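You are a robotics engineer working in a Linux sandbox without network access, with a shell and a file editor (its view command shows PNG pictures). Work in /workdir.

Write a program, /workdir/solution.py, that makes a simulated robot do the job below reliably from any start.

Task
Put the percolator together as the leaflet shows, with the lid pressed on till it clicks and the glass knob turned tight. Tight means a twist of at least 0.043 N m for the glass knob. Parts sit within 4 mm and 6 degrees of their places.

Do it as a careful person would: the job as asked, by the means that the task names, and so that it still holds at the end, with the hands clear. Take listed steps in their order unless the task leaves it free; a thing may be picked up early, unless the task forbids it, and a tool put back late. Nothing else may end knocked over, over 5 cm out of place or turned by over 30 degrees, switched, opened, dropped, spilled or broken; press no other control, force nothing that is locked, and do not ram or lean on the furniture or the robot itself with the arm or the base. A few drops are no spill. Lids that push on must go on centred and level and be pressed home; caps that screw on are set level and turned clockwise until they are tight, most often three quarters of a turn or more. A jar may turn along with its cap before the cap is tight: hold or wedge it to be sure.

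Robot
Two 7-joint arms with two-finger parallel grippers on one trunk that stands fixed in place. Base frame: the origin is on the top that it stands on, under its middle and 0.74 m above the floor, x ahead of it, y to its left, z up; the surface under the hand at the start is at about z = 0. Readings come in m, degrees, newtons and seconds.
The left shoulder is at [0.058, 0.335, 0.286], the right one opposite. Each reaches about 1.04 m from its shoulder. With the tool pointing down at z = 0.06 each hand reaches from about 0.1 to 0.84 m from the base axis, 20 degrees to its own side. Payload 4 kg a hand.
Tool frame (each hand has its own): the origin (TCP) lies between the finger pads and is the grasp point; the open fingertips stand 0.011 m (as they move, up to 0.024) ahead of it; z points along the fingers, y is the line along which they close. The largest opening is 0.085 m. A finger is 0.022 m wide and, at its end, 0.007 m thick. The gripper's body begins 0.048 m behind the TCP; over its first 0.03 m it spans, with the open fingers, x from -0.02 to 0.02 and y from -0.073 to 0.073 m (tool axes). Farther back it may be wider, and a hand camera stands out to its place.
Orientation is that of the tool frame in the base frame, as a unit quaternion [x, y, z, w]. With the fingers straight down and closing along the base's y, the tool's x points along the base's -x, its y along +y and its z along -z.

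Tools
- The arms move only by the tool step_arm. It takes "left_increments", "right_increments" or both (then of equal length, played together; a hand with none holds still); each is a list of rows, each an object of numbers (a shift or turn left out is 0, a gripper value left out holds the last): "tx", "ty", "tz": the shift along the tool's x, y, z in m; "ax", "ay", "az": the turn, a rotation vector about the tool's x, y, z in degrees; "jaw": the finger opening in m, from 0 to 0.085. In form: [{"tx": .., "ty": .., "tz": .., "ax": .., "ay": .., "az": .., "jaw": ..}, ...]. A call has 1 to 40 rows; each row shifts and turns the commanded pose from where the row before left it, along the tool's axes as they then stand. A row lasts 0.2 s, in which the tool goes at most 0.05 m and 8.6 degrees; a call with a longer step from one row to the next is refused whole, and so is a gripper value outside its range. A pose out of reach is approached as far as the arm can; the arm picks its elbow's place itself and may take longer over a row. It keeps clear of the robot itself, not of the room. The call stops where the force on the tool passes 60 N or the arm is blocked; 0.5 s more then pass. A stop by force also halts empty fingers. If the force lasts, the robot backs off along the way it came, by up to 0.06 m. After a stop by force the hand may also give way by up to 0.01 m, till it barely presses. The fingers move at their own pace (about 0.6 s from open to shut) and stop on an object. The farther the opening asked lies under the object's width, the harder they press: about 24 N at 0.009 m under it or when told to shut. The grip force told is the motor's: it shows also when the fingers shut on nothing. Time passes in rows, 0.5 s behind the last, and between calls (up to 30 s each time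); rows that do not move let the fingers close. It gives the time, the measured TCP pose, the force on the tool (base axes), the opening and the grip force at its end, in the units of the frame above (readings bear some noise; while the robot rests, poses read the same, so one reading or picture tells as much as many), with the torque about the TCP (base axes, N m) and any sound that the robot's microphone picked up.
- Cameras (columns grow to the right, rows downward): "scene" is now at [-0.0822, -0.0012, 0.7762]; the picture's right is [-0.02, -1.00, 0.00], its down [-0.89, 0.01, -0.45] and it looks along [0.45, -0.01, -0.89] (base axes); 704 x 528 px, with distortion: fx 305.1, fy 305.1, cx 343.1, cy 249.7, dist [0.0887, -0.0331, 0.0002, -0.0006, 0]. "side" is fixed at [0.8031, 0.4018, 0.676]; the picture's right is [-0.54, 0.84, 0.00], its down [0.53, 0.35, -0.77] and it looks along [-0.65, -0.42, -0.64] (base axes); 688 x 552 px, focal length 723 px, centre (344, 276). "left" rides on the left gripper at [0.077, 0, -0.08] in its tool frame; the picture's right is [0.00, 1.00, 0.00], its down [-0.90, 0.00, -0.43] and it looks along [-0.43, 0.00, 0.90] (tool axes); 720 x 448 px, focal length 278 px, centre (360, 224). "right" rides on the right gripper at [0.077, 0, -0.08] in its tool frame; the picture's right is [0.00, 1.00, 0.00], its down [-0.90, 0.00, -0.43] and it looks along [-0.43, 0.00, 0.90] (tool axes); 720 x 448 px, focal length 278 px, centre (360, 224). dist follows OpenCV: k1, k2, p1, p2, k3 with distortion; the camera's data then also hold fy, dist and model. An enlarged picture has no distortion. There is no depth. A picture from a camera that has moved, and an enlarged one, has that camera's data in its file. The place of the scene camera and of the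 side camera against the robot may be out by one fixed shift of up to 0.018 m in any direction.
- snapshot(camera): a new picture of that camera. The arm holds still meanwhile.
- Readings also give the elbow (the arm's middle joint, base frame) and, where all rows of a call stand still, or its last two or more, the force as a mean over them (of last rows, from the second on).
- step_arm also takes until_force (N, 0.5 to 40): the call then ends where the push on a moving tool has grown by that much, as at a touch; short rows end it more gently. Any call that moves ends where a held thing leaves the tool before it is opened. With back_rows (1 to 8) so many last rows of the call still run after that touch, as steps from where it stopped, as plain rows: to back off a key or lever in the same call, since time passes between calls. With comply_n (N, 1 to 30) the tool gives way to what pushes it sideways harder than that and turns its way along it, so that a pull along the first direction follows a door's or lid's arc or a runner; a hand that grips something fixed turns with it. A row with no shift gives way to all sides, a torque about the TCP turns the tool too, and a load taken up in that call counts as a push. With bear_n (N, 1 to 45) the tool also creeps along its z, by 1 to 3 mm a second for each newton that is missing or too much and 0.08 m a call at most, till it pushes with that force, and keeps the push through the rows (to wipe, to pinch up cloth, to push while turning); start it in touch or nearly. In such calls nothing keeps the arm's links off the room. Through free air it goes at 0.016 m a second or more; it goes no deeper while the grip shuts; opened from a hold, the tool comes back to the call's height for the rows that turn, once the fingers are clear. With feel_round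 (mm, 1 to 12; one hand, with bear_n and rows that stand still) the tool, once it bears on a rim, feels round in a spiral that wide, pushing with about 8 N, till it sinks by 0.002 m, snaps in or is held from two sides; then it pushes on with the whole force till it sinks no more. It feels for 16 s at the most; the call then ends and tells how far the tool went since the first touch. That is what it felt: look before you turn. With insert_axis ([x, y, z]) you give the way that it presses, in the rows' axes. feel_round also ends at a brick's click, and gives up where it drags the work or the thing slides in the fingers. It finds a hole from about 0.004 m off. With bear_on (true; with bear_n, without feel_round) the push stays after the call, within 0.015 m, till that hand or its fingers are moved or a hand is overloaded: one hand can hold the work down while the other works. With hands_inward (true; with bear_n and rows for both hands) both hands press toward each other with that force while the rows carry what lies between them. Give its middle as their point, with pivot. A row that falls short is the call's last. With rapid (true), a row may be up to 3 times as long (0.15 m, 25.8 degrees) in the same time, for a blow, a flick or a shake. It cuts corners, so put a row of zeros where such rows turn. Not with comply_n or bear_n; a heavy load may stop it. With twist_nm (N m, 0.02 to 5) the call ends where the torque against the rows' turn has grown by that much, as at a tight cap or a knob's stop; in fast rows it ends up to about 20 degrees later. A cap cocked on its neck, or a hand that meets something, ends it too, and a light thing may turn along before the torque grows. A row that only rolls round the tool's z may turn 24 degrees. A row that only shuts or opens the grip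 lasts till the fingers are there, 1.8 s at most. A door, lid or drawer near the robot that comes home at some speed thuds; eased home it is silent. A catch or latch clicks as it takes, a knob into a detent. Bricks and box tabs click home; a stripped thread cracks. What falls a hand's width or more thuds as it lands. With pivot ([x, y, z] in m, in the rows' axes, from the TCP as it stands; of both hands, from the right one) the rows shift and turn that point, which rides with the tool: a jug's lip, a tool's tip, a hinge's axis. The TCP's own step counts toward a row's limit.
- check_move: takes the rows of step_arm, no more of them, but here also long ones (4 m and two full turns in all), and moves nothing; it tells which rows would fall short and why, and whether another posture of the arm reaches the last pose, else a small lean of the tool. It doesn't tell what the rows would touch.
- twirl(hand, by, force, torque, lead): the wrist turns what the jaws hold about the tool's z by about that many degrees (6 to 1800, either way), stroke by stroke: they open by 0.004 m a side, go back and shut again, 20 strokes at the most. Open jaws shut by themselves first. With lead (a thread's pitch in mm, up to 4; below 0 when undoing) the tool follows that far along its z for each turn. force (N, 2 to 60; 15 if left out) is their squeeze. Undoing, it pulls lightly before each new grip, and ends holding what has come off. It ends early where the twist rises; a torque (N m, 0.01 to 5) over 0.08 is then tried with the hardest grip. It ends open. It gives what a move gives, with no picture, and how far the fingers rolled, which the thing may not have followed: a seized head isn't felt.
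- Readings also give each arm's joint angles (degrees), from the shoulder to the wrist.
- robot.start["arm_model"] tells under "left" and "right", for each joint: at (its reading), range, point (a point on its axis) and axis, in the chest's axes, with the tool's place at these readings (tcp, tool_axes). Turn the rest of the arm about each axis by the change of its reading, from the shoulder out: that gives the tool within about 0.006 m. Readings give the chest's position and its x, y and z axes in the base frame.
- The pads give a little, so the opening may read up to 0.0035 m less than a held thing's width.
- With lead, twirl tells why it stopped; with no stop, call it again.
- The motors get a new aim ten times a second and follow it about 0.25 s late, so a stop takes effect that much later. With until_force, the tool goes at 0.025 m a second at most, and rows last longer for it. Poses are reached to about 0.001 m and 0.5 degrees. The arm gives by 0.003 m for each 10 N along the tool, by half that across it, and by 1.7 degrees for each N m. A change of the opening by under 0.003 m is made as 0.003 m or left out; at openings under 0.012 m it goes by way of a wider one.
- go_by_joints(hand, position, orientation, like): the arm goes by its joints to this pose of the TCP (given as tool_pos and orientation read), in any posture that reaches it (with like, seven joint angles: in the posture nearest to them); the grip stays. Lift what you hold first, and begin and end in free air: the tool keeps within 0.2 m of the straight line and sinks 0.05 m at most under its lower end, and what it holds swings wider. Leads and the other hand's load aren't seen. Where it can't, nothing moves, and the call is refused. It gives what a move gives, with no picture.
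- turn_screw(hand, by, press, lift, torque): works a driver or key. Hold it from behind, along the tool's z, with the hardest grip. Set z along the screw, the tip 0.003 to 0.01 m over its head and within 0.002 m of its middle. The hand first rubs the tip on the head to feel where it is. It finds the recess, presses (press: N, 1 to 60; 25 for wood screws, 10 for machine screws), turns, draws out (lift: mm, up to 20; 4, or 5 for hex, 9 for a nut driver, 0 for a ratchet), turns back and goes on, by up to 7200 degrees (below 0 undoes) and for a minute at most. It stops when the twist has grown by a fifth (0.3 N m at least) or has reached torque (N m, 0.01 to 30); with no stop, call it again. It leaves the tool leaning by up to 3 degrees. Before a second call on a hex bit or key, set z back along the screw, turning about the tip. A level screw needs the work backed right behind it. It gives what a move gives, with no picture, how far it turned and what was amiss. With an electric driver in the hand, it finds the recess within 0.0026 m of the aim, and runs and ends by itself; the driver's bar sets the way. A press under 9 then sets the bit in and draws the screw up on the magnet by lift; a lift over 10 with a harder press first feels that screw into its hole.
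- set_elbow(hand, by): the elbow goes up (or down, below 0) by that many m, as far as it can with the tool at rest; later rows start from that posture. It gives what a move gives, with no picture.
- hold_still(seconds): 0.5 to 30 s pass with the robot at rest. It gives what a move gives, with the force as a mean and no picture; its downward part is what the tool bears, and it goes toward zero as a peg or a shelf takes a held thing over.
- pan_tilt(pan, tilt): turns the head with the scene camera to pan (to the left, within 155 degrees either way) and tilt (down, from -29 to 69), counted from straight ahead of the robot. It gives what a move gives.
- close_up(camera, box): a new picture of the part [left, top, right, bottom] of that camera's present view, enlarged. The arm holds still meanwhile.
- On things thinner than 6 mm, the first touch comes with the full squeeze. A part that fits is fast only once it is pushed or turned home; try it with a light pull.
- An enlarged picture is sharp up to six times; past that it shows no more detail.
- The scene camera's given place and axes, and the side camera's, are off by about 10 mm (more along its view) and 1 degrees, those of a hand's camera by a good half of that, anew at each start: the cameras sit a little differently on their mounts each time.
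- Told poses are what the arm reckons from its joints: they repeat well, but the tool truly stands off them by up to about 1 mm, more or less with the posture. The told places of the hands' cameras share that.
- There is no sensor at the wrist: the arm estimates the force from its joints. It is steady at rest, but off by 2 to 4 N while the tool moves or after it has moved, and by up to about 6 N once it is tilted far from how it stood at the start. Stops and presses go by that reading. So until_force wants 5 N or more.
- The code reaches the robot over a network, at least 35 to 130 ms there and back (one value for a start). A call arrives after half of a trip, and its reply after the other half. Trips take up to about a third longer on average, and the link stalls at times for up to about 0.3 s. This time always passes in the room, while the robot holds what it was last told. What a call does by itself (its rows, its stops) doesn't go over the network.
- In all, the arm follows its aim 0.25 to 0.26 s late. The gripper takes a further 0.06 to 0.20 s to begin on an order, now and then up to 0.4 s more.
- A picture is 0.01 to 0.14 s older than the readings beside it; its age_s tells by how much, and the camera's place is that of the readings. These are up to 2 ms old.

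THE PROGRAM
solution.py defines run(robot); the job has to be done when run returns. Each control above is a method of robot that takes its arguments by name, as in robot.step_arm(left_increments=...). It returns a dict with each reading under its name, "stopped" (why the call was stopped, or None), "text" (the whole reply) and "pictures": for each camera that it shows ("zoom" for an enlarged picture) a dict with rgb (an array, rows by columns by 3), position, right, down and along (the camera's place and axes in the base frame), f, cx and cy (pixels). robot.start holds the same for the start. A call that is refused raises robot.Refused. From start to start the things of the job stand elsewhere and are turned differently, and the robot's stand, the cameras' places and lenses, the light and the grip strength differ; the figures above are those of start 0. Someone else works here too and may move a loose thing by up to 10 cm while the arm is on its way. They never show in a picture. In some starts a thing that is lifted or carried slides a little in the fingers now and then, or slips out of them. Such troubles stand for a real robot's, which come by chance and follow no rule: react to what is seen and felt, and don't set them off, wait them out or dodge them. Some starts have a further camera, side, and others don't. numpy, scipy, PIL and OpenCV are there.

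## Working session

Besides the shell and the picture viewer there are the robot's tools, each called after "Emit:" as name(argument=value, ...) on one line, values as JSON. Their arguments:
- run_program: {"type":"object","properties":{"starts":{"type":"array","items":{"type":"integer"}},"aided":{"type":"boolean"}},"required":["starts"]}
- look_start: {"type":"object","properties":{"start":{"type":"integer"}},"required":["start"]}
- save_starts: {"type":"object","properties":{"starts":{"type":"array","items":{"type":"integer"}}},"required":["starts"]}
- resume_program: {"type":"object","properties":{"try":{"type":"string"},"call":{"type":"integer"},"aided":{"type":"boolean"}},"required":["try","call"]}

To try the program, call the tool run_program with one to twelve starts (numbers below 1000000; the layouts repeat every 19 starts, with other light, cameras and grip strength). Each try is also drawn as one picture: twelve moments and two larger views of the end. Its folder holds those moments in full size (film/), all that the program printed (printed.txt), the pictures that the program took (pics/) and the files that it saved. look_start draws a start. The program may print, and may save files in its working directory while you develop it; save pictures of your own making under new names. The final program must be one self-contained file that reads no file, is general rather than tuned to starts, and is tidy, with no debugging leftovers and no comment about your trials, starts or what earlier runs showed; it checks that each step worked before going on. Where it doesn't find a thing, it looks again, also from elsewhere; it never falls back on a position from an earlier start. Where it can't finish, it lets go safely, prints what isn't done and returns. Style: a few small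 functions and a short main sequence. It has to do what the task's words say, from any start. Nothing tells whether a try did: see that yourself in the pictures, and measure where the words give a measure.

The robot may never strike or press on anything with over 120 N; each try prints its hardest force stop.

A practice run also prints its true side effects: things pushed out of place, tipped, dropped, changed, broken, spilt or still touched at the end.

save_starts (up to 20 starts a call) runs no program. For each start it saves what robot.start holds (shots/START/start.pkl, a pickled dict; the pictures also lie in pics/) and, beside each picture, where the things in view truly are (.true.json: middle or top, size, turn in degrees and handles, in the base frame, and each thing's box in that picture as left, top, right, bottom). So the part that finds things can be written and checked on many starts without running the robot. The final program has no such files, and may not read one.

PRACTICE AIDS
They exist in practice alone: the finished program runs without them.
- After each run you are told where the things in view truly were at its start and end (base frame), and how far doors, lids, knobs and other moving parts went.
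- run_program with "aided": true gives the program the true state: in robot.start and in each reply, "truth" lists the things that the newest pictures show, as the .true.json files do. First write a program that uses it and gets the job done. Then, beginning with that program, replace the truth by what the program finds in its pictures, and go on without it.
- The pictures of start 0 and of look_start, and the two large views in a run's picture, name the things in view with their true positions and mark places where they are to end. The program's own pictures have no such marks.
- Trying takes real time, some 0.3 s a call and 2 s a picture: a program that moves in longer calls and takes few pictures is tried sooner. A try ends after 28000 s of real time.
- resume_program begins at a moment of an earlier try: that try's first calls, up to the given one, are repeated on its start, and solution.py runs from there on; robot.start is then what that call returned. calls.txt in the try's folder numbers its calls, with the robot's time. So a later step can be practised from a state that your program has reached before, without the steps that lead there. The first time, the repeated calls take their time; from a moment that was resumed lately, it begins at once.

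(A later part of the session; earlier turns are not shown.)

```bash
cd /workdir; python3 -c "
import json,glob,pickle,os
for s in range(19):
    d=pickle.load(open(f'shots/{s}/start.pkl','rb'))
    print('---',s,list(d['pictures']),d['left_tool_pos'],d['right_tool_pos'],d['head pan, tilt'],d['chest position'], d['pictures']['scene']['position'],d['pictures']['scene']['f'],d['pictures']['scene']['rgb'].shape,d['pictures']['left']['f'],d['pictures']['left']['rgb'].shape)
    T={}
    for f in glob.glob(f'shots/{s}/pics/*.true.json'):
        for t in json.load(open(f))['things']: T[t['name']]=t
    for n,t in sorted(T.items()): print('   ',n.ljust(25),t['centre'],t['size'],t['yaw'],t['tilt'],t['foot_top_z'],{k:v for k,v in t.items() if k not in('name','centre','size','yaw','tilt','foot_top_z','box')} or '')
"; python3 -c "
import numpy,scipy,cv2,PIL;print(numpy.__version__,scipy.__version__,cv2.__version__,PIL.__version__)"; python3 -c "import matplotlib"; python3 -c "import torch"; python3 -c "import sklearn"; which gcc g++; free -g
```

```text
--- 0 ['scene', 'right', 'left', 'side'] [0.4824, 0.2495, 0.3363] [0.4383, -0.1385, 0.3147] [-0.9, 63.2] [0.0001, -0.0, 0.2858] [-0.0822 -0.0012  0.7762] 305.1 (528, 704, 3) 278.0 (448, 720, 3)
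    basket spring             [0.343, 0.158, 0.017] [0.015, 0.014, 0.018] -4.0 0 [0.008, 0.026] 
    coffee basket             [0.252, 0.161, 0.033] [0.086, 0.086, 0.05] -68.0 0 [0.008, 0.058] 
    filter disc               [0.213, 0.329, 0.016] [0.075, 0.075, 0.016] -110.0 0 [0.008, 0.024] 
    glass knob                [0.178, -0.333, 0.024] [0.034, 0.034, 0.031] -97.0 0 [0.008, 0.039] 
    percolator leaflet        [0.558, 0.012, 0.133] [0.42, 0.193, 0.265] -91.0 0 [0.0, 0.265] 
    percolator lid            [0.375, -0.327, 0.022] [0.107, 0.107, 0.028] -155.0 10 [-0.004, 0.048] 
    percolator lid board      [0.256, -0.272, 0.004] [0.25, 0.245, 0.008] -97.0 0 [0.0, 0.008] 
    percolator parts board    [0.28, 0.262, 0.01] [0.25, 0.245, 0.019] -78.0 0 [0.0, 0.019] 
    percolator pot            [0.288, -0.004, 0.065] [0.184, 0.113, 0.129] -88.0 0 [0.0, 0.129] 
    pump stem                 [0.361, 0.308, 0.079] [0.054, 0.054, 0.142] 107.0 0 [0.008, 0.15] 
    spreader plate            [0.209, -0.249, 0.015] [0.089, 0.089, 0.014] -178.0 0 [0.008, 0.022] 
--- 1 ['scene', 'right', 'left', 'side'] [0.4768, 0.2609, 0.3047] [0.3616, -0.1053, 0.372] [-18.8, 68.8] [-0.0, 0.0, 0.2858] [-0.0957 -0.0219  0.7692] 284.7 (528, 704, 3) 278.0 (448, 720, 3)
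    basket spring             [0.345, 0.159, 0.017] [0.015, 0.014, 0.018] -21.0 0 [0.008, 0.026] 
    coffee basket             [0.24, 0.208, 0.033] [0.086, 0.086, 0.05] 169.0 0 [0.008, 0.058] 
    filter disc               [0.206, 0.314, 0.016] [0.075, 0.075, 0.016] -85.0 0 [0.008, 0.024] 
    glass knob                [0.172, -0.367, 0.024] [0.034, 0.034, 0.031] -169.0 0 [0.008, 0.039] 
    percolator leaflet        [0.546, 0.006, 0.133] [0.42, 0.193, 0.265] -94.0 0 [0.0, 0.265] 
    percolator lid            [0.394, -0.346, 0.02] [0.107, 0.107, 0.028] 81.0 8 [-0.002, 0.043] 
    percolator lid board      [0.26, -0.275, 0.004] [0.25, 0.245, 0.008] -90.0 0 [0.0, 0.008] 
    percolator parts board    [0.266, 0.257, 0.01] [0.25, 0.245, 0.019] -85.0 0 [0.0, 0.019] 
    percolator pot            [0.302, 0.001, 0.065] [0.184, 0.113, 0.129] 96.0 0 [0.0, 0.129] 
    pump stem                 [0.352, 0.235, 0.079] [0.054, 0.054, 0.142] -72.0 0 [0.008, 0.15] 
    spreader plate            [0.202, -0.215, 0.015] [0.089, 0.089, 0.014] -90.0 0 [0.008, 0.022] 
--- 2 ['scene', 'right', 'left', 'side'] [0.493, 0.5266, 0.3274] [0.3754, 0.0175, 0.3461] [12.0, 59.5] [-0.0, -0.0001, 0.2857] [-0.0779  0.0176  0.7814] 368.4 (528, 704, 3) 278.0 (448, 720, 3)
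    basket spring             [0.42, 0.243, 0.017] [0.015, 0.014, 0.018] 94.0 0 [0.008, 0.026] 
    coffee basket             [0.255, 0.285, 0.033] [0.086, 0.086, 0.05] -90.0 0 [0.008, 0.058] 
    filter disc               [0.275, 0.414, 0.016] [0.075, 0.075, 0.016] -25.0 0 [0.008, 0.024] 
    glass knob                [0.258, -0.223, 0.024] [0.034, 0.034, 0.031] 171.0 0 [0.008, 0.039] 
    percolator leaflet        [0.608, 0.035, 0.133] [0.42, 0.193, 0.265] -88.0 0 [0.0, 0.265] 
    percolator lid            [0.389, -0.222, 0.022] [0.107, 0.107, 0.028] 69.0 0 [0.008, 0.036] 
    percolator lid board      [0.306, -0.148, 0.004] [0.25, 0.245, 0.008] -103.0 0 [0.0, 0.008] 
    percolator parts board    [0.31, 0.345, 0.01] [0.25, 0.245, 0.019] -90.0 0 [0.0, 0.019] 
    percolator pot            [0.257, 0.104, 0.065] [0.184, 0.113, 0.129] 174.0 0 [0.0, 0.129] 
    pump stem                 [0.42, 0.413, 0.079] [0.054, 0.054, 0.142] -7.0 0 [0.008, 0.15] 
    spreader plate            [0.367, -0.061, 0.015] [0.089, 0.089, 0.014] -100.0 0 [0.008, 0.022] 
--- 3 ['scene', 'right', 'left', 'side'] [0.3966, 0.2325, 0.3603] [0.3725, -0.0502, 0.3603] [1.2, 61.0] [-0.0001, 0.0, 0.286] [-0.0784  0.0017  0.7793] 352.8 (528, 704, 3) 278.0 (448, 720, 3)
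    basket spring             [0.245, 0.256, 0.017] [0.015, 0.014, 0.018] -14.0 0 [0.008, 0.026] 
    coffee basket             [0.205, 0.185, 0.033] [0.086, 0.086, 0.05] -90.0 0 [0.008, 0.058] 
    filter disc               [0.254, 0.327, 0.016] [0.075, 0.075, 0.016] -6.0 0 [0.008, 0.024] 
    glass knob                [0.197, -0.366, 0.024] [0.034, 0.034, 0.031] -147.0 0 [0.008, 0.039] 
    percolator leaflet        [0.53, -0.067, 0.133] [0.42, 0.193, 0.265] -88.0 0 [0.0, 0.265] 
    percolator lid            [0.357, -0.376, 0.022] [0.107, 0.107, 0.028] 161.0 0 [0.008, 0.036] 
    percolator lid board      [0.287, -0.286, 0.004] [0.25, 0.245, 0.008] -90.0 0 [0.0, 0.008] 
    percolator parts board    [0.26, 0.245, 0.01] [0.25, 0.245, 0.019] -90.0 0 [0.0, 0.019] 
    percolator pot            [0.215, 0.022, 0.065] [0.184, 0.113, 0.129] -1.0 0 [0.0, 0.129] 
    pump stem                 [0.34, 0.262, 0.079] [0.054, 0.054, 0.142] -1.0 0 [0.008, 0.15] 
    spreader plate            [0.272, -0.112, 0.007] [0.089, 0.089, 0.014] -75.0 0 [0.0, 0.014] 
--- 4 ['scene', 'right', 'left', 'side'] [0.4171, 0.1927, 0.3395] [0.4297, -0.1647, 0.3026] [-0.3, 65.0] [0.0, 0.0001, 0.2859] [-8.530e-02 -4.000e-04  7.739e-01] 316.6 (528, 704, 3) 278.0 (448, 720, 3)
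    basket spring             [0.32, 0.29, 0.017] [0.015, 0.014, 0.018] -78.0 0 [0.008, 0.026] 
    coffee basket             [0.301, 0.189, 0.033] [0.086, 0.086, 0.05] -76.0 0 [0.008, 0.058] 
    filter disc               [0.413, 0.18, 0.016] [0.075, 0.075, 0.016] 7.0 0 [0.008, 0.024] 
    glass knob                [0.242, -0.357, 0.024] [0.034, 0.034, 0.031] -88.0 0 [0.008, 0.039] 
    percolator leaflet        [0.59, -0.053, 0.133] [0.42, 0.193, 0.265] -85.0 0 [0.0, 0.265] 
    percolator lid            [0.388, -0.369, 0.022] [0.107, 0.107, 0.028] 59.0 0 [0.008, 0.036] 
    percolator lid board      [0.309, -0.284, 0.004] [0.25, 0.245, 0.008] -88.0 0 [0.0, 0.008] 
    percolator parts board    [0.31, 0.273, 0.01] [0.25, 0.245, 0.019] -86.0 0 [0.0, 0.019] 
    percolator pot            [0.296, -0.025, 0.065] [0.184, 0.113, 0.129] 118.0 0 [0.0, 0.129] 
    pump stem                 [0.382, 0.313, 0.079] [0.054, 0.054, 0.142] -104.0 0 [0.008, 0.15] 
    spreader plate            [0.248, -0.227, 0.015] [0.089, 0.089, 0.014] -88.0 0 [0.008, 0.022] 
--- 5 ['scene', 'right', 'left', 'side'] [0.4935, 0.3866, 0.328] [0.3674, -0.0805, 0.3599] [1.9, 61.0] [0.0001, -0.0, 0.2858] [-0.0786  0.0028  0.7792] 284.6 (528, 704, 3) 278.0 (448, 720, 3)
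    basket spring             [0.33, 0.205, 0.017] [0.015, 0.014, 0.018] -44.0 0 [0.008, 0.026] 
    coffee basket             [0.261, 0.22, 0.033] [0.086, 0.086, 0.05] -92.0 0 [0.008, 0.058] 
    filter disc               [0.265, 0.342, 0.016] [0.075, 0.075, 0.016] -92.0 0 [0.008, 0.024] 
    glass knob                [0.424, -0.183, 0.024] [0.034, 0.034, 0.031] -169.0 0 [0.008, 0.039] 
    percolator leaflet        [0.622, -0.005, 0.133] [0.42, 0.193, 0.265] -90.0 0 [0.0, 0.265] 
    percolator lid            [0.305, -0.361, 0.021] [0.107, 0.107, 0.028] 132.0 8 [-0.004, 0.045] 
    percolator lid board      [0.31, -0.225, 0.004] [0.25, 0.245, 0.008] -90.0 0 [0.0, 0.008] 
    percolator parts board    [0.318, 0.279, 0.01] [0.25, 0.245, 0.019] -92.0 0 [0.0, 0.019] 
    percolator pot            [0.349, 0.035, 0.065] [0.184, 0.113, 0.129] -97.0 0 [0.0, 0.129] 
    pump stem                 [0.366, 0.277, 0.079] [0.054, 0.054, 0.142] 76.0 0 [0.008, 0.15] 
    spreader plate            [0.283, -0.142, 0.015] [0.089, 0.089, 0.014] 50.0 0 [0.008, 0.022] 
--- 6 ['scene', 'right', 'left', 'side'] [0.414, 0.2011, 0.3058] [0.4193, -0.1889, 0.3511] [11.4, 55.3] [0.0001, -0.0001, 0.2857] [-0.0712  0.0178  0.7877] 372.2 (528, 704, 3) 278.0 (448, 720, 3)
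    basket spring             [0.361, 0.059, 0.017] [0.015, 0.014, 0.018] -42.0 0 [0.008, 0.026] 
    coffee basket             [0.309, -0.053, 0.033] [0.086, 0.086, 0.05] -13.0 0 [0.008, 0.058] 
    filter disc               [0.193, -0.095, 0.016] [0.075, 0.075, 0.016] 0.0 0 [0.008, 0.024] 
    glass knob                [0.706, 0.161, 0.018] [0.034, 0.034, 0.031] 33.0 122 [-0.008, 0.044] 
    percolator leaflet        [0.504, 0.269, 0.133] [0.42, 0.193, 0.265] 1.0 0 [0.0, 0.265] 
    percolator lid            [0.853, -0.068, 0.022] [0.107, 0.107, 0.028] 41.0 0 [0.008, 0.036] 
    percolator parts board    [0.255, -0.04, 0.01] [0.25, 0.245, 0.019] 0.0 0 [0.0, 0.019] 
    percolator pot            [0.526, 0.01, 0.065] [0.184, 0.113, 0.129] -121.0 0 [0.0, 0.129] 
    pump stem                 [0.211, 0.066, 0.079] [0.054, 0.054, 0.142] -38.0 0 [0.008, 0.15] 
    spreader plate            [0.715, -0.098, 0.015] [0.089, 0.089, 0.014] 0.0 0 [0.008, 0.022] 
--- 7 ['scene', 'right', 'left', 'side'] [0.5173, 0.3488, 0.3182] [0.3651, -0.0904, 0.3428] [8.2, 62.8] [0.0, -0.0002, 0.2858] [-0.0822  0.0112  0.7768] 288.3 (528, 704, 3) 278.0 (448, 720, 3)
    basket spring             [0.361, 0.246, 0.017] [0.015, 0.014, 0.018] 167.0 0 [0.008, 0.026] 
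    coffee basket             [0.296, 0.159, 0.033] [0.086, 0.086, 0.05] -18.0 0 [0.008, 0.058] 
    filter disc               [0.256, 0.308, 0.016] [0.075, 0.075, 0.016] -90.0 0 [0.008, 0.024] 
    glass knob                [0.215, -0.317, 0.024] [0.034, 0.034, 0.031] -166.0 0 [0.008, 0.039] 
    percolator leaflet        [0.587, 0.062, 0.133] [0.42, 0.193, 0.265] -100.0 0 [0.0, 0.265] 
    percolator lid            [0.201, -0.152, 0.019] [0.107, 0.107, 0.028] 91.0 6 [-0.003, 0.041] 
    percolator lid board      [0.31, -0.275, 0.004] [0.25, 0.245, 0.008] -90.0 0 [0.0, 0.008] 
    percolator parts board    [0.311, 0.247, 0.01] [0.25, 0.245, 0.019] -90.0 0 [0.0, 0.019] 
    percolator pot            [0.352, -0.01, 0.065] [0.184, 0.113, 0.129] -97.0 0 [0.0, 0.129] 
    pump stem                 [0.373, 0.307, 0.079] [0.054, 0.054, 0.142] -90.0 0 [0.008, 0.15] 
    spreader plate            [0.371, -0.186, 0.015] [0.089, 0.089, 0.014] -4.0 0 [0.008, 0.022] 
--- 8 ['scene', 'right', 'left', 'side'] [0.425, 0.1748, 0.3276] [0.4116, -0.2052, 0.3771] [0.3, 60.0] [0.0, 0.0001, 0.2859] [-7.680e-02  4.000e-04  7.807e-01] 311.7 (528, 704, 3) 278.0 (448, 720, 3)
    basket spring             [0.418, 0.158, 0.017] [0.015, 0.014, 0.018] -102.0 0 [0.008, 0.026] 
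    coffee basket             [0.281, 0.145, 0.033] [0.086, 0.086, 0.05] 94.0 0 [0.008, 0.058] 
    filter disc               [0.271, 0.31, 0.016] [0.075, 0.075, 0.016] -96.0 0 [0.008, 0.024] 
    glass knob                [0.296, -0.326, 0.024] [0.034, 0.034, 0.031] 99.0 0 [0.008, 0.039] 
    percolator leaflet        [0.621, 0.014, 0.133] [0.42, 0.193, 0.265] -90.0 0 [0.0, 0.265] 
    percolator lid            [0.438, -0.37, 0.02] [0.107, 0.107, 0.028] 93.0 7 [-0.003, 0.043] 
    percolator lid board      [0.32, -0.275, 0.004] [0.25, 0.245, 0.008] -79.0 0 [0.0, 0.008] 
    percolator parts board    [0.32, 0.243, 0.01] [0.25, 0.245, 0.019] -96.0 0 [0.0, 0.019] 
    percolator pot            [0.305, -0.03, 0.065] [0.184, 0.113, 0.129] -166.0 0 [0.0, 0.129] 
    pump stem                 [0.41, 0.235, 0.079] [0.054, 0.054, 0.142] 137.0 0 [0.008, 0.15] 
    spreader plate            [0.263, -0.186, 0.015] [0.089, 0.089, 0.014] -7.0 0 [0.008, 0.022] 
--- 9 ['scene', 'right', 'left', 'side'] [0.498, 0.3206, 0.3043] [0.4451, -0.1154, 0.3043] [-2.7, 63.0] [-0.0, -0.0001, 0.286] [-0.0819 -0.0037  0.7765] 331.2 (528, 704, 3) 278.0 (448, 720, 3)
    basket spring             [0.305, 0.125, 0.017] [0.015, 0.014, 0.018] -16.0 0 [0.008, 0.026] 
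    coffee basket             [0.224, 0.17, 0.033] [0.086, 0.086, 0.05] -135.0 0 [0.008, 0.058] 
    filter disc               [0.223, 0.302, 0.016] [0.075, 0.075, 0.016] 148.0 0 [0.008, 0.024] 
    glass knob                [0.176, -0.314, 0.024] [0.034, 0.034, 0.031] 114.0 0 [0.008, 0.039] 
    percolator leaflet        [0.559, -0.012, 0.133] [0.42, 0.193, 0.265] -92.0 0 [0.0, 0.265] 
    percolator lid            [0.143, -0.166, 0.019] [0.107, 0.107, 0.028] 147.0 6 [-0.001, 0.04] 
    percolator lid board      [0.257, -0.281, 0.004] [0.25, 0.245, 0.008] -92.0 0 [0.0, 0.008] 
    percolator parts board    [0.263, 0.251, 0.01] [0.25, 0.245, 0.019] -93.0 0 [0.0, 0.019] 
    percolator pot            [0.343, -0.025, 0.065] [0.184, 0.113, 0.129] 81.0 0 [0.0, 0.129] 
    pump stem                 [0.374, 0.269, 0.079] [0.054, 0.054, 0.142] 127.0 0 [0.008, 0.15] 
    spreader plate            [0.31, -0.21, 0.015] [0.089, 0.089, 0.014] -9.0 0 [0.008, 0.022] 
--- 10 ['scene', 'right', 'left', 'side'] [0.4393, 0.3205, 0.3925] [0.3714, -0.0595, 0.3044] [-2.5, 59.8] [-0.0001, -0.0001, 0.2858] [-0.0766 -0.0036  0.781 ] 306.2 (528, 704, 3) 278.0 (448, 720, 3)
    basket spring             [0.288, 0.15, 0.007] [0.015, 0.014, 0.018] -177.0 90 [-0.003, 0.017] 
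    coffee basket             [0.418, 0.207, 0.033] [0.086, 0.086, 0.05] -149.0 0 [0.008, 0.058] 
    filter disc               [0.255, 0.357, 0.016] [0.075, 0.075, 0.016] -90.0 0 [0.008, 0.024] 
    glass knob                [0.171, -0.044, 0.016] [0.034, 0.034, 0.031] 82.0 180 [0.0, 0.031] 
    percolator leaflet        [0.609, 0.03, 0.133] [0.42, 0.193, 0.265] -88.0 0 [0.0, 0.265] 
    percolator lid            [0.243, -0.352, 0.021] [0.107, 0.107, 0.028] -161.0 8 [-0.003, 0.044] 
    percolator lid board      [0.309, -0.214, 0.004] [0.25, 0.245, 0.008] -87.0 0 [0.0, 0.008] 
    percolator parts board    [0.31, 0.295, 0.01] [0.25, 0.245, 0.019] -90.0 0 [0.0, 0.019] 
    percolator pot            [0.351, 0.041, 0.065] [0.184, 0.113, 0.129] -1.0 0 [0.0, 0.129] 
    pump stem                 [0.39, 0.343, 0.079] [0.054, 0.054, 0.142] -77.0 0 [0.008, 0.15] 
    spreader plate            [0.296, -0.123, 0.015] [0.089, 0.089, 0.014] -148.0 0 [0.008, 0.022] 
--- 11 ['scene', 'right', 'left', 'side'] [0.3619, 0.1024, 0.3721] [0.4045, -0.2186, 0.3853] [-17.0, 57.2] [0.0001, 0.0, 0.2858] [-0.0762 -0.0256  0.7848] 352.7 (528, 704, 3) 278.0 (448, 720, 3)
    basket spring             [0.375, 0.116, 0.017] [0.015, 0.014, 0.018] -112.0 0 [0.008, 0.026] 
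    coffee basket             [0.278, 0.114, 0.033] [0.086, 0.086, 0.05] -146.0 0 [0.008, 0.058] 
    filter disc               [0.253, 0.223, 0.016] [0.075, 0.075, 0.016] -89.0 0 [0.008, 0.024] 
    glass knob                [0.246, -0.366, 0.024] [0.034, 0.034, 0.031] 163.0 0 [0.008, 0.039] 
    percolator leaflet        [0.584, -0.001, 0.133] [0.42, 0.193, 0.265] -89.0 0 [0.0, 0.265] 
    percolator lid            [0.416, -0.459, 0.019] [0.107, 0.107, 0.028] -146.0 6 [-0.001, 0.039] 
    percolator lid board      [0.309, -0.327, 0.004] [0.25, 0.245, 0.008] -89.0 0 [0.0, 0.008] 
    percolator parts board    [0.309, 0.162, 0.01] [0.25, 0.245, 0.019] -89.0 0 [0.0, 0.019] 
    percolator pot            [0.35, -0.075, 0.065] [0.184, 0.113, 0.129] 19.0 0 [0.0, 0.129] 
    pump stem                 [0.411, 0.182, 0.079] [0.054, 0.054, 0.142] 94.0 0 [0.008, 0.15] 
    spreader plate            [0.337, -0.218, 0.015] [0.089, 0.089, 0.014] 92.0 0 [0.008, 0.022] 
--- 12 ['scene', 'right', 'left', 'side'] [0.3109, 0.2107, 0.3912] [0.4348, -0.1487, 0.3496] [-8.7, 61.4] [-0.0, 0.0, 0.2859] [-0.0801 -0.0122  0.7788] 310.2 (528, 704, 3) 278.0 (448, 720, 3)
    basket spring             [0.305, 0.314, 0.017] [0.015, 0.014, 0.018] 2.0 0 [0.008, 0.026] 
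    coffee basket             [0.264, 0.181, 0.033] [0.086, 0.086, 0.05] -100.0 0 [0.008, 0.058] 
    filter disc               [0.225, 0.295, 0.016] [0.075, 0.075, 0.016] -88.0 0 [0.008, 0.024] 
    glass knob                [0.253, -0.4, 0.024] [0.034, 0.034, 0.031] 98.0 0 [0.008, 0.039] 
    percolator leaflet        [0.545, -0.009, 0.133] [0.42, 0.193, 0.265] -93.0 0 [0.0, 0.265] 
    percolator lid            [0.391, -0.35, 0.021] [0.107, 0.107, 0.028] -28.0 9 [-0.004, 0.046] 
    percolator lid board      [0.266, -0.281, 0.004] [0.25, 0.245, 0.008] -93.0 0 [0.0, 0.008] 
    percolator parts board    [0.282, 0.235, 0.01] [0.25, 0.245, 0.019] -88.0 0 [0.0, 0.019] 
    percolator pot            [0.339, -0.017, 0.065] [0.184, 0.113, 0.129] -107.0 0 [0.0, 0.129] 
    pump stem                 [0.367, 0.277, 0.079] [0.054, 0.054, 0.142] -97.0 0 [0.008, 0.15] 
    spreader plate            [0.308, -0.206, 0.015] [0.089, 0.089, 0.014] -100.0 0 [0.008, 0.022] 
--- 13 ['scene', 'right', 'left', 'side'] [0.3915, 0.2399, 0.3686] [0.3515, -0.1328, 0.382] [-11.2, 68.8] [0.0002, -0.0002, 0.2857] [-0.0934 -0.0132  0.7692] 295.3 (528, 704, 3) 278.0 (448, 720, 3)
    basket spring             [0.265, 0.235, 0.017] [0.015, 0.014, 0.018] 16.0 0 [0.008, 0.026] 
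    coffee basket             [0.201, 0.134, 0.033] [0.086, 0.086, 0.05] 45.0 0 [0.008, 0.058] 
    filter disc               [0.203, 0.293, 0.016] [0.075, 0.075, 0.016] -89.0 0 [0.008, 0.024] 
    glass knob                [0.19, -0.384, 0.024] [0.034, 0.034, 0.031] 38.0 0 [0.008, 0.039] 
    percolator leaflet        [0.558, 0.023, 0.133] [0.42, 0.193, 0.265] -89.0 0 [0.0, 0.265] 
    percolator lid            [0.376, -0.377, 0.02] [0.107, 0.107, 0.028] -20.0 7 [-0.002, 0.042] 
    percolator lid board      [0.26, -0.275, 0.004] [0.25, 0.245, 0.008] -90.0 0 [0.0, 0.008] 
    percolator parts board    [0.259, 0.231, 0.01] [0.25, 0.245, 0.019] -89.0 0 [0.0, 0.019] 
    percolator pot            [0.31, -0.036, 0.065] [0.184, 0.113, 0.129] 17.0 0 [0.0, 0.129] 
    pump stem                 [0.322, 0.132, 0.079] [0.054, 0.054, 0.142] 146.0 0 [0.008, 0.15] 
    spreader plate            [0.229, -0.228, 0.015] [0.089, 0.089, 0.014] -23.0 0 [0.008, 0.022] 
--- 14 ['scene', 'right', 'left', 'side'] [0.3502, 0.1383, 0.3934] [0.426, -0.1718, 0.347] [-3.4, 62.5] [0.0002, -0.0, 0.2858] [-0.0811 -0.0048  0.7772] 354.0 (528, 704, 3) 278.0 (448, 720, 3)
    basket spring             [0.356, 0.278, 0.017] [0.015, 0.014, 0.018] 26.0 0 [0.008, 0.026] 
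    coffee basket             [0.397, 0.189, 0.033] [0.086, 0.086, 0.05] 2.0 0 [0.008, 0.058] 
    filter disc               [0.281, 0.21, 0.016] [0.075, 0.075, 0.016] -68.0 0 [0.008, 0.024] 
    glass knob                [0.279, -0.379, 0.024] [0.034, 0.034, 0.031] 1.0 0 [0.008, 0.039] 
    percolator leaflet        [0.596, -0.13, 0.133] [0.42, 0.193, 0.265] -87.0 0 [0.0, 0.265] 
    percolator lid            [0.404, -0.407, 0.022] [0.107, 0.107, 0.028] 108.0 0 [0.008, 0.036] 
    percolator lid board      [0.314, -0.34, 0.004] [0.25, 0.245, 0.008] -89.0 0 [0.0, 0.008] 
    percolator parts board    [0.327, 0.207, 0.01] [0.25, 0.245, 0.019] -92.0 0 [0.0, 0.019] 
    percolator pot            [0.338, -0.093, 0.065] [0.184, 0.113, 0.129] -16.0 0 [0.0, 0.129] 
    pump stem                 [0.294, 0.044, 0.071] [0.054, 0.054, 0.142] -90.0 0 [0.0, 0.142] 
    spreader plate            [0.293, -0.259, 0.015] [0.089, 0.089, 0.014] 3.0 0 [0.008, 0.022] 
--- 15 ['scene', 'right', 'left', 'side'] [0.4561, 0.2958, 0.3295] [0.4458, -0.1124, 0.314] [1.4, 52.9] [0.0, -0.0, 0.2857] [-0.0658  0.0022  0.7917] 288.1 (528, 704, 3) 278.0 (448, 720, 3)
    basket spring             [0.342, 0.253, 0.017] [0.015, 0.014, 0.018] 88.0 0 [0.008, 0.026] 
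    coffee basket             [0.237, 0.201, 0.033] [0.086, 0.086, 0.05] -89.0 0 [0.008, 0.058] 
    filter disc               [0.236, 0.323, 0.016] [0.075, 0.075, 0.016] -89.0 0 [0.008, 0.024] 
    glass knob                [0.218, -0.371, 0.024] [0.034, 0.034, 0.031] 9.0 0 [0.008, 0.039] 
    percolator leaflet        [0.538, 0.068, 0.133] [0.42, 0.193, 0.265] -87.0 0 [0.0, 0.265] 
    percolator lid            [0.348, -0.395, 0.02] [0.107, 0.107, 0.028] 106.0 8 [-0.002, 0.042] 
    percolator lid board      [0.26, -0.275, 0.004] [0.25, 0.245, 0.008] -90.0 0 [0.0, 0.008] 
    percolator parts board    [0.291, 0.262, 0.01] [0.25, 0.245, 0.019] -89.0 0 [0.0, 0.019] 
    percolator pot            [0.302, -0.023, 0.065] [0.184, 0.113, 0.129] -109.0 0 [0.0, 0.129] 
    pump stem                 [0.32, 0.324, 0.079] [0.054, 0.054, 0.142] -110.0 0 [0.008, 0.15] 
    spreader plate            [0.202, -0.215, 0.015] [0.089, 0.089, 0.014] -90.0 0 [0.008, 0.022] 
--- 16 ['scene', 'right', 'left', 'side'] [0.4337, 0.1519, 0.3048] [0.4182, -0.1911, 0.3379] [-0.2, 61.3] [0.0002, 0.0001, 0.2858] [-7.890e-02 -3.000e-04  7.788e-01] 335.8 (528, 704, 3) 278.0 (448, 720, 3)
    basket spring             [0.407, 0.095, 0.017] [0.015, 0.014, 0.018] 36.0 0 [0.008, 0.026] 
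    coffee basket             [0.267, 0.135, 0.033] [0.086, 0.086, 0.05] -85.0 0 [0.008, 0.058] 
    filter disc               [0.255, 0.257, 0.016] [0.075, 0.075, 0.016] -85.0 0 [0.008, 0.024] 
    glass knob                [0.248, -0.351, 0.024] [0.034, 0.034, 0.031] 180.0 0 [0.008, 0.039] 
    percolator leaflet        [0.61, -0.122, 0.133] [0.42, 0.193, 0.265] -90.0 0 [0.0, 0.265] 
    percolator lid            [0.42, -0.268, 0.022] [0.107, 0.107, 0.028] 17.0 0 [0.008, 0.036] 
    percolator lid board      [0.31, -0.325, 0.004] [0.25, 0.245, 0.008] -90.0 0 [0.0, 0.008] 
    percolator parts board    [0.316, 0.2, 0.01] [0.25, 0.245, 0.019] -85.0 0 [0.0, 0.019] 
    percolator pot            [0.271, -0.078, 0.065] [0.184, 0.113, 0.129] -25.0 0 [0.0, 0.129] 
    pump stem                 [0.351, 0.237, 0.079] [0.054, 0.054, 0.142] 70.0 0 [0.008, 0.15] 
    spreader plate            [0.252, -0.265, 0.015] [0.089, 0.089, 0.014] -90.0 0 [0.008, 0.022] 
--- 17 ['scene', 'right', 'left', 'side'] [0.5079, 0.3675, 0.2916] [0.3647, -0.0923, 0.3594] [6.3, 60.6] [-0.0001, -0.0002, 0.2858] [-0.0784  0.009   0.7797] 304.6 (528, 704, 3) 278.0 (448, 720, 3)
    basket spring             [0.379, 0.151, 0.009] [0.015, 0.014, 0.018] -57.0 0 [0.0, 0.018] 
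    coffee basket             [0.297, 0.22, 0.033] [0.086, 0.086, 0.05] -70.0 0 [0.008, 0.058] 
    filter disc               [0.255, 0.363, 0.016] [0.075, 0.075, 0.016] -88.0 0 [0.008, 0.024] 
    glass knob                [0.239, -0.319, 0.024] [0.034, 0.034, 0.031] 41.0 0 [0.008, 0.039] 
    percolator leaflet        [0.616, 0.046, 0.133] [0.42, 0.193, 0.265] -88.0 0 [0.0, 0.265] 
    percolator lid            [0.443, -0.289, 0.021] [0.107, 0.107, 0.028] -88.0 8 [-0.001, 0.043] 
    percolator lid board      [0.308, -0.226, 0.004] [0.25, 0.245, 0.008] -87.0 0 [0.0, 0.008] 
    percolator parts board    [0.312, 0.303, 0.01] [0.25, 0.245, 0.019] -88.0 0 [0.0, 0.019] 
    percolator pot            [0.379, 0.046, 0.065] [0.184, 0.113, 0.129] -173.0 0 [0.0, 0.129] 
    pump stem                 [0.348, 0.356, 0.079] [0.054, 0.054, 0.142] -77.0 0 [0.008, 0.15] 
    spreader plate            [0.261, -0.164, 0.015] [0.089, 0.089, 0.014] 86.0 0 [0.008, 0.022] 
--- 18 ['scene', 'right', 'left', 'side'] [0.4239, 0.4621, 0.3838] [0.459, 0.0328, 0.3614] [6.2, 62.1] [-0.0, 0.0001, 0.2858] [-0.0807  0.0087  0.7778] 299.4 (528, 704, 3) 278.0 (448, 720, 3)
    basket spring             [0.358, 0.319, 0.017] [0.015, 0.014, 0.018] 108.0 0 [0.008, 0.026] 
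    coffee basket             [0.251, 0.297, 0.033] [0.086, 0.086, 0.05] -168.0 0 [0.008, 0.058] 
    filter disc               [0.204, 0.394, 0.016] [0.075, 0.075, 0.016] -84.0 0 [0.008, 0.024] 
    glass knob                [0.186, -0.219, 0.024] [0.034, 0.034, 0.031] 109.0 0 [0.008, 0.039] 
    percolator leaflet        [0.547, -0.024, 0.133] [0.42, 0.193, 0.265] -96.0 0 [0.0, 0.265] 
    percolator lid            [0.329, -0.298, 0.022] [0.107, 0.107, 0.028] 121.0 0 [0.008, 0.036] 
    percolator parts board    [0.265, 0.339, 0.01] [0.25, 0.245, 0.019] -84.0 0 [0.0, 0.019] 
    percolator pot            [0.243, 0.084, 0.065] [0.184, 0.113, 0.129] 89.0 0 [0.0, 0.129] 
    pump stem                 [0.366, 0.419, 0.079] [0.054, 0.054, 0.142] -106.0 0 [0.008, 0.15] 
    spreader plate            [0.301, -0.112, 0.015] [0.089, 0.089, 0.014] -171.0 0 [0.008, 0.022] 
2.3.5 1.16.1 4.12.0 12.3.0
               total        used        free      shared  buff/cache   available
Mem:               3           0           3           0           0           3
Swap:              0           0           0Traceback (most recent call last):
  File "<string>", line 1, in <module>
    import matplotlib
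ModuleNotFoundError: No module named 'matplotlib'
Traceback (most recent call last):
  File "<string>", line 1, in <module>
    import torch
ModuleNotFoundError: No module named 'torch'
Traceback (most recent call last):
  File "<string>", line 1, in <module>
    import sklearn
ModuleNotFoundError: No module named 'sklearn'
which: no gcc in (/usr/local/sbin:/usr/local/bin:/usr/sbin:/usr/bin:/sbin:/bin)
which: no g++ in (/usr/local/sbin:/usr/local/bin:/usr/sbin:/usr/bin:/sbin:/bin)
```

```bash
cd /workdir; mkdir -p w; python3 -c "
import pickle,cv2,numpy as np
ims=[]
for s in range(19):
    d=pickle.load(open(f'shots/{s}/start.pkl','rb'))
    im=d['pictures']['scene']['rgb'][:,:,::-1].copy()
    im=cv2.resize(im[60:400,130:570],(660,510),interpolation=cv2.INTER_CUBIC)
    cv2.putText(im,str(s),(5,30),0,1,(0,255,255),2)
    ims.append(im)
ims.append(ims[0]*0)
for k in range(0,20,6):
    g=ims[k:k+6]
    while len(g)<6: g.append(ims[0]*0)
    cv2.imwrite(f'w/sheet{k//6}.png',np.vstack([np.hstack(g[:3]),np.hstack(g[3:])]))
"
```

```text
(no output)
```

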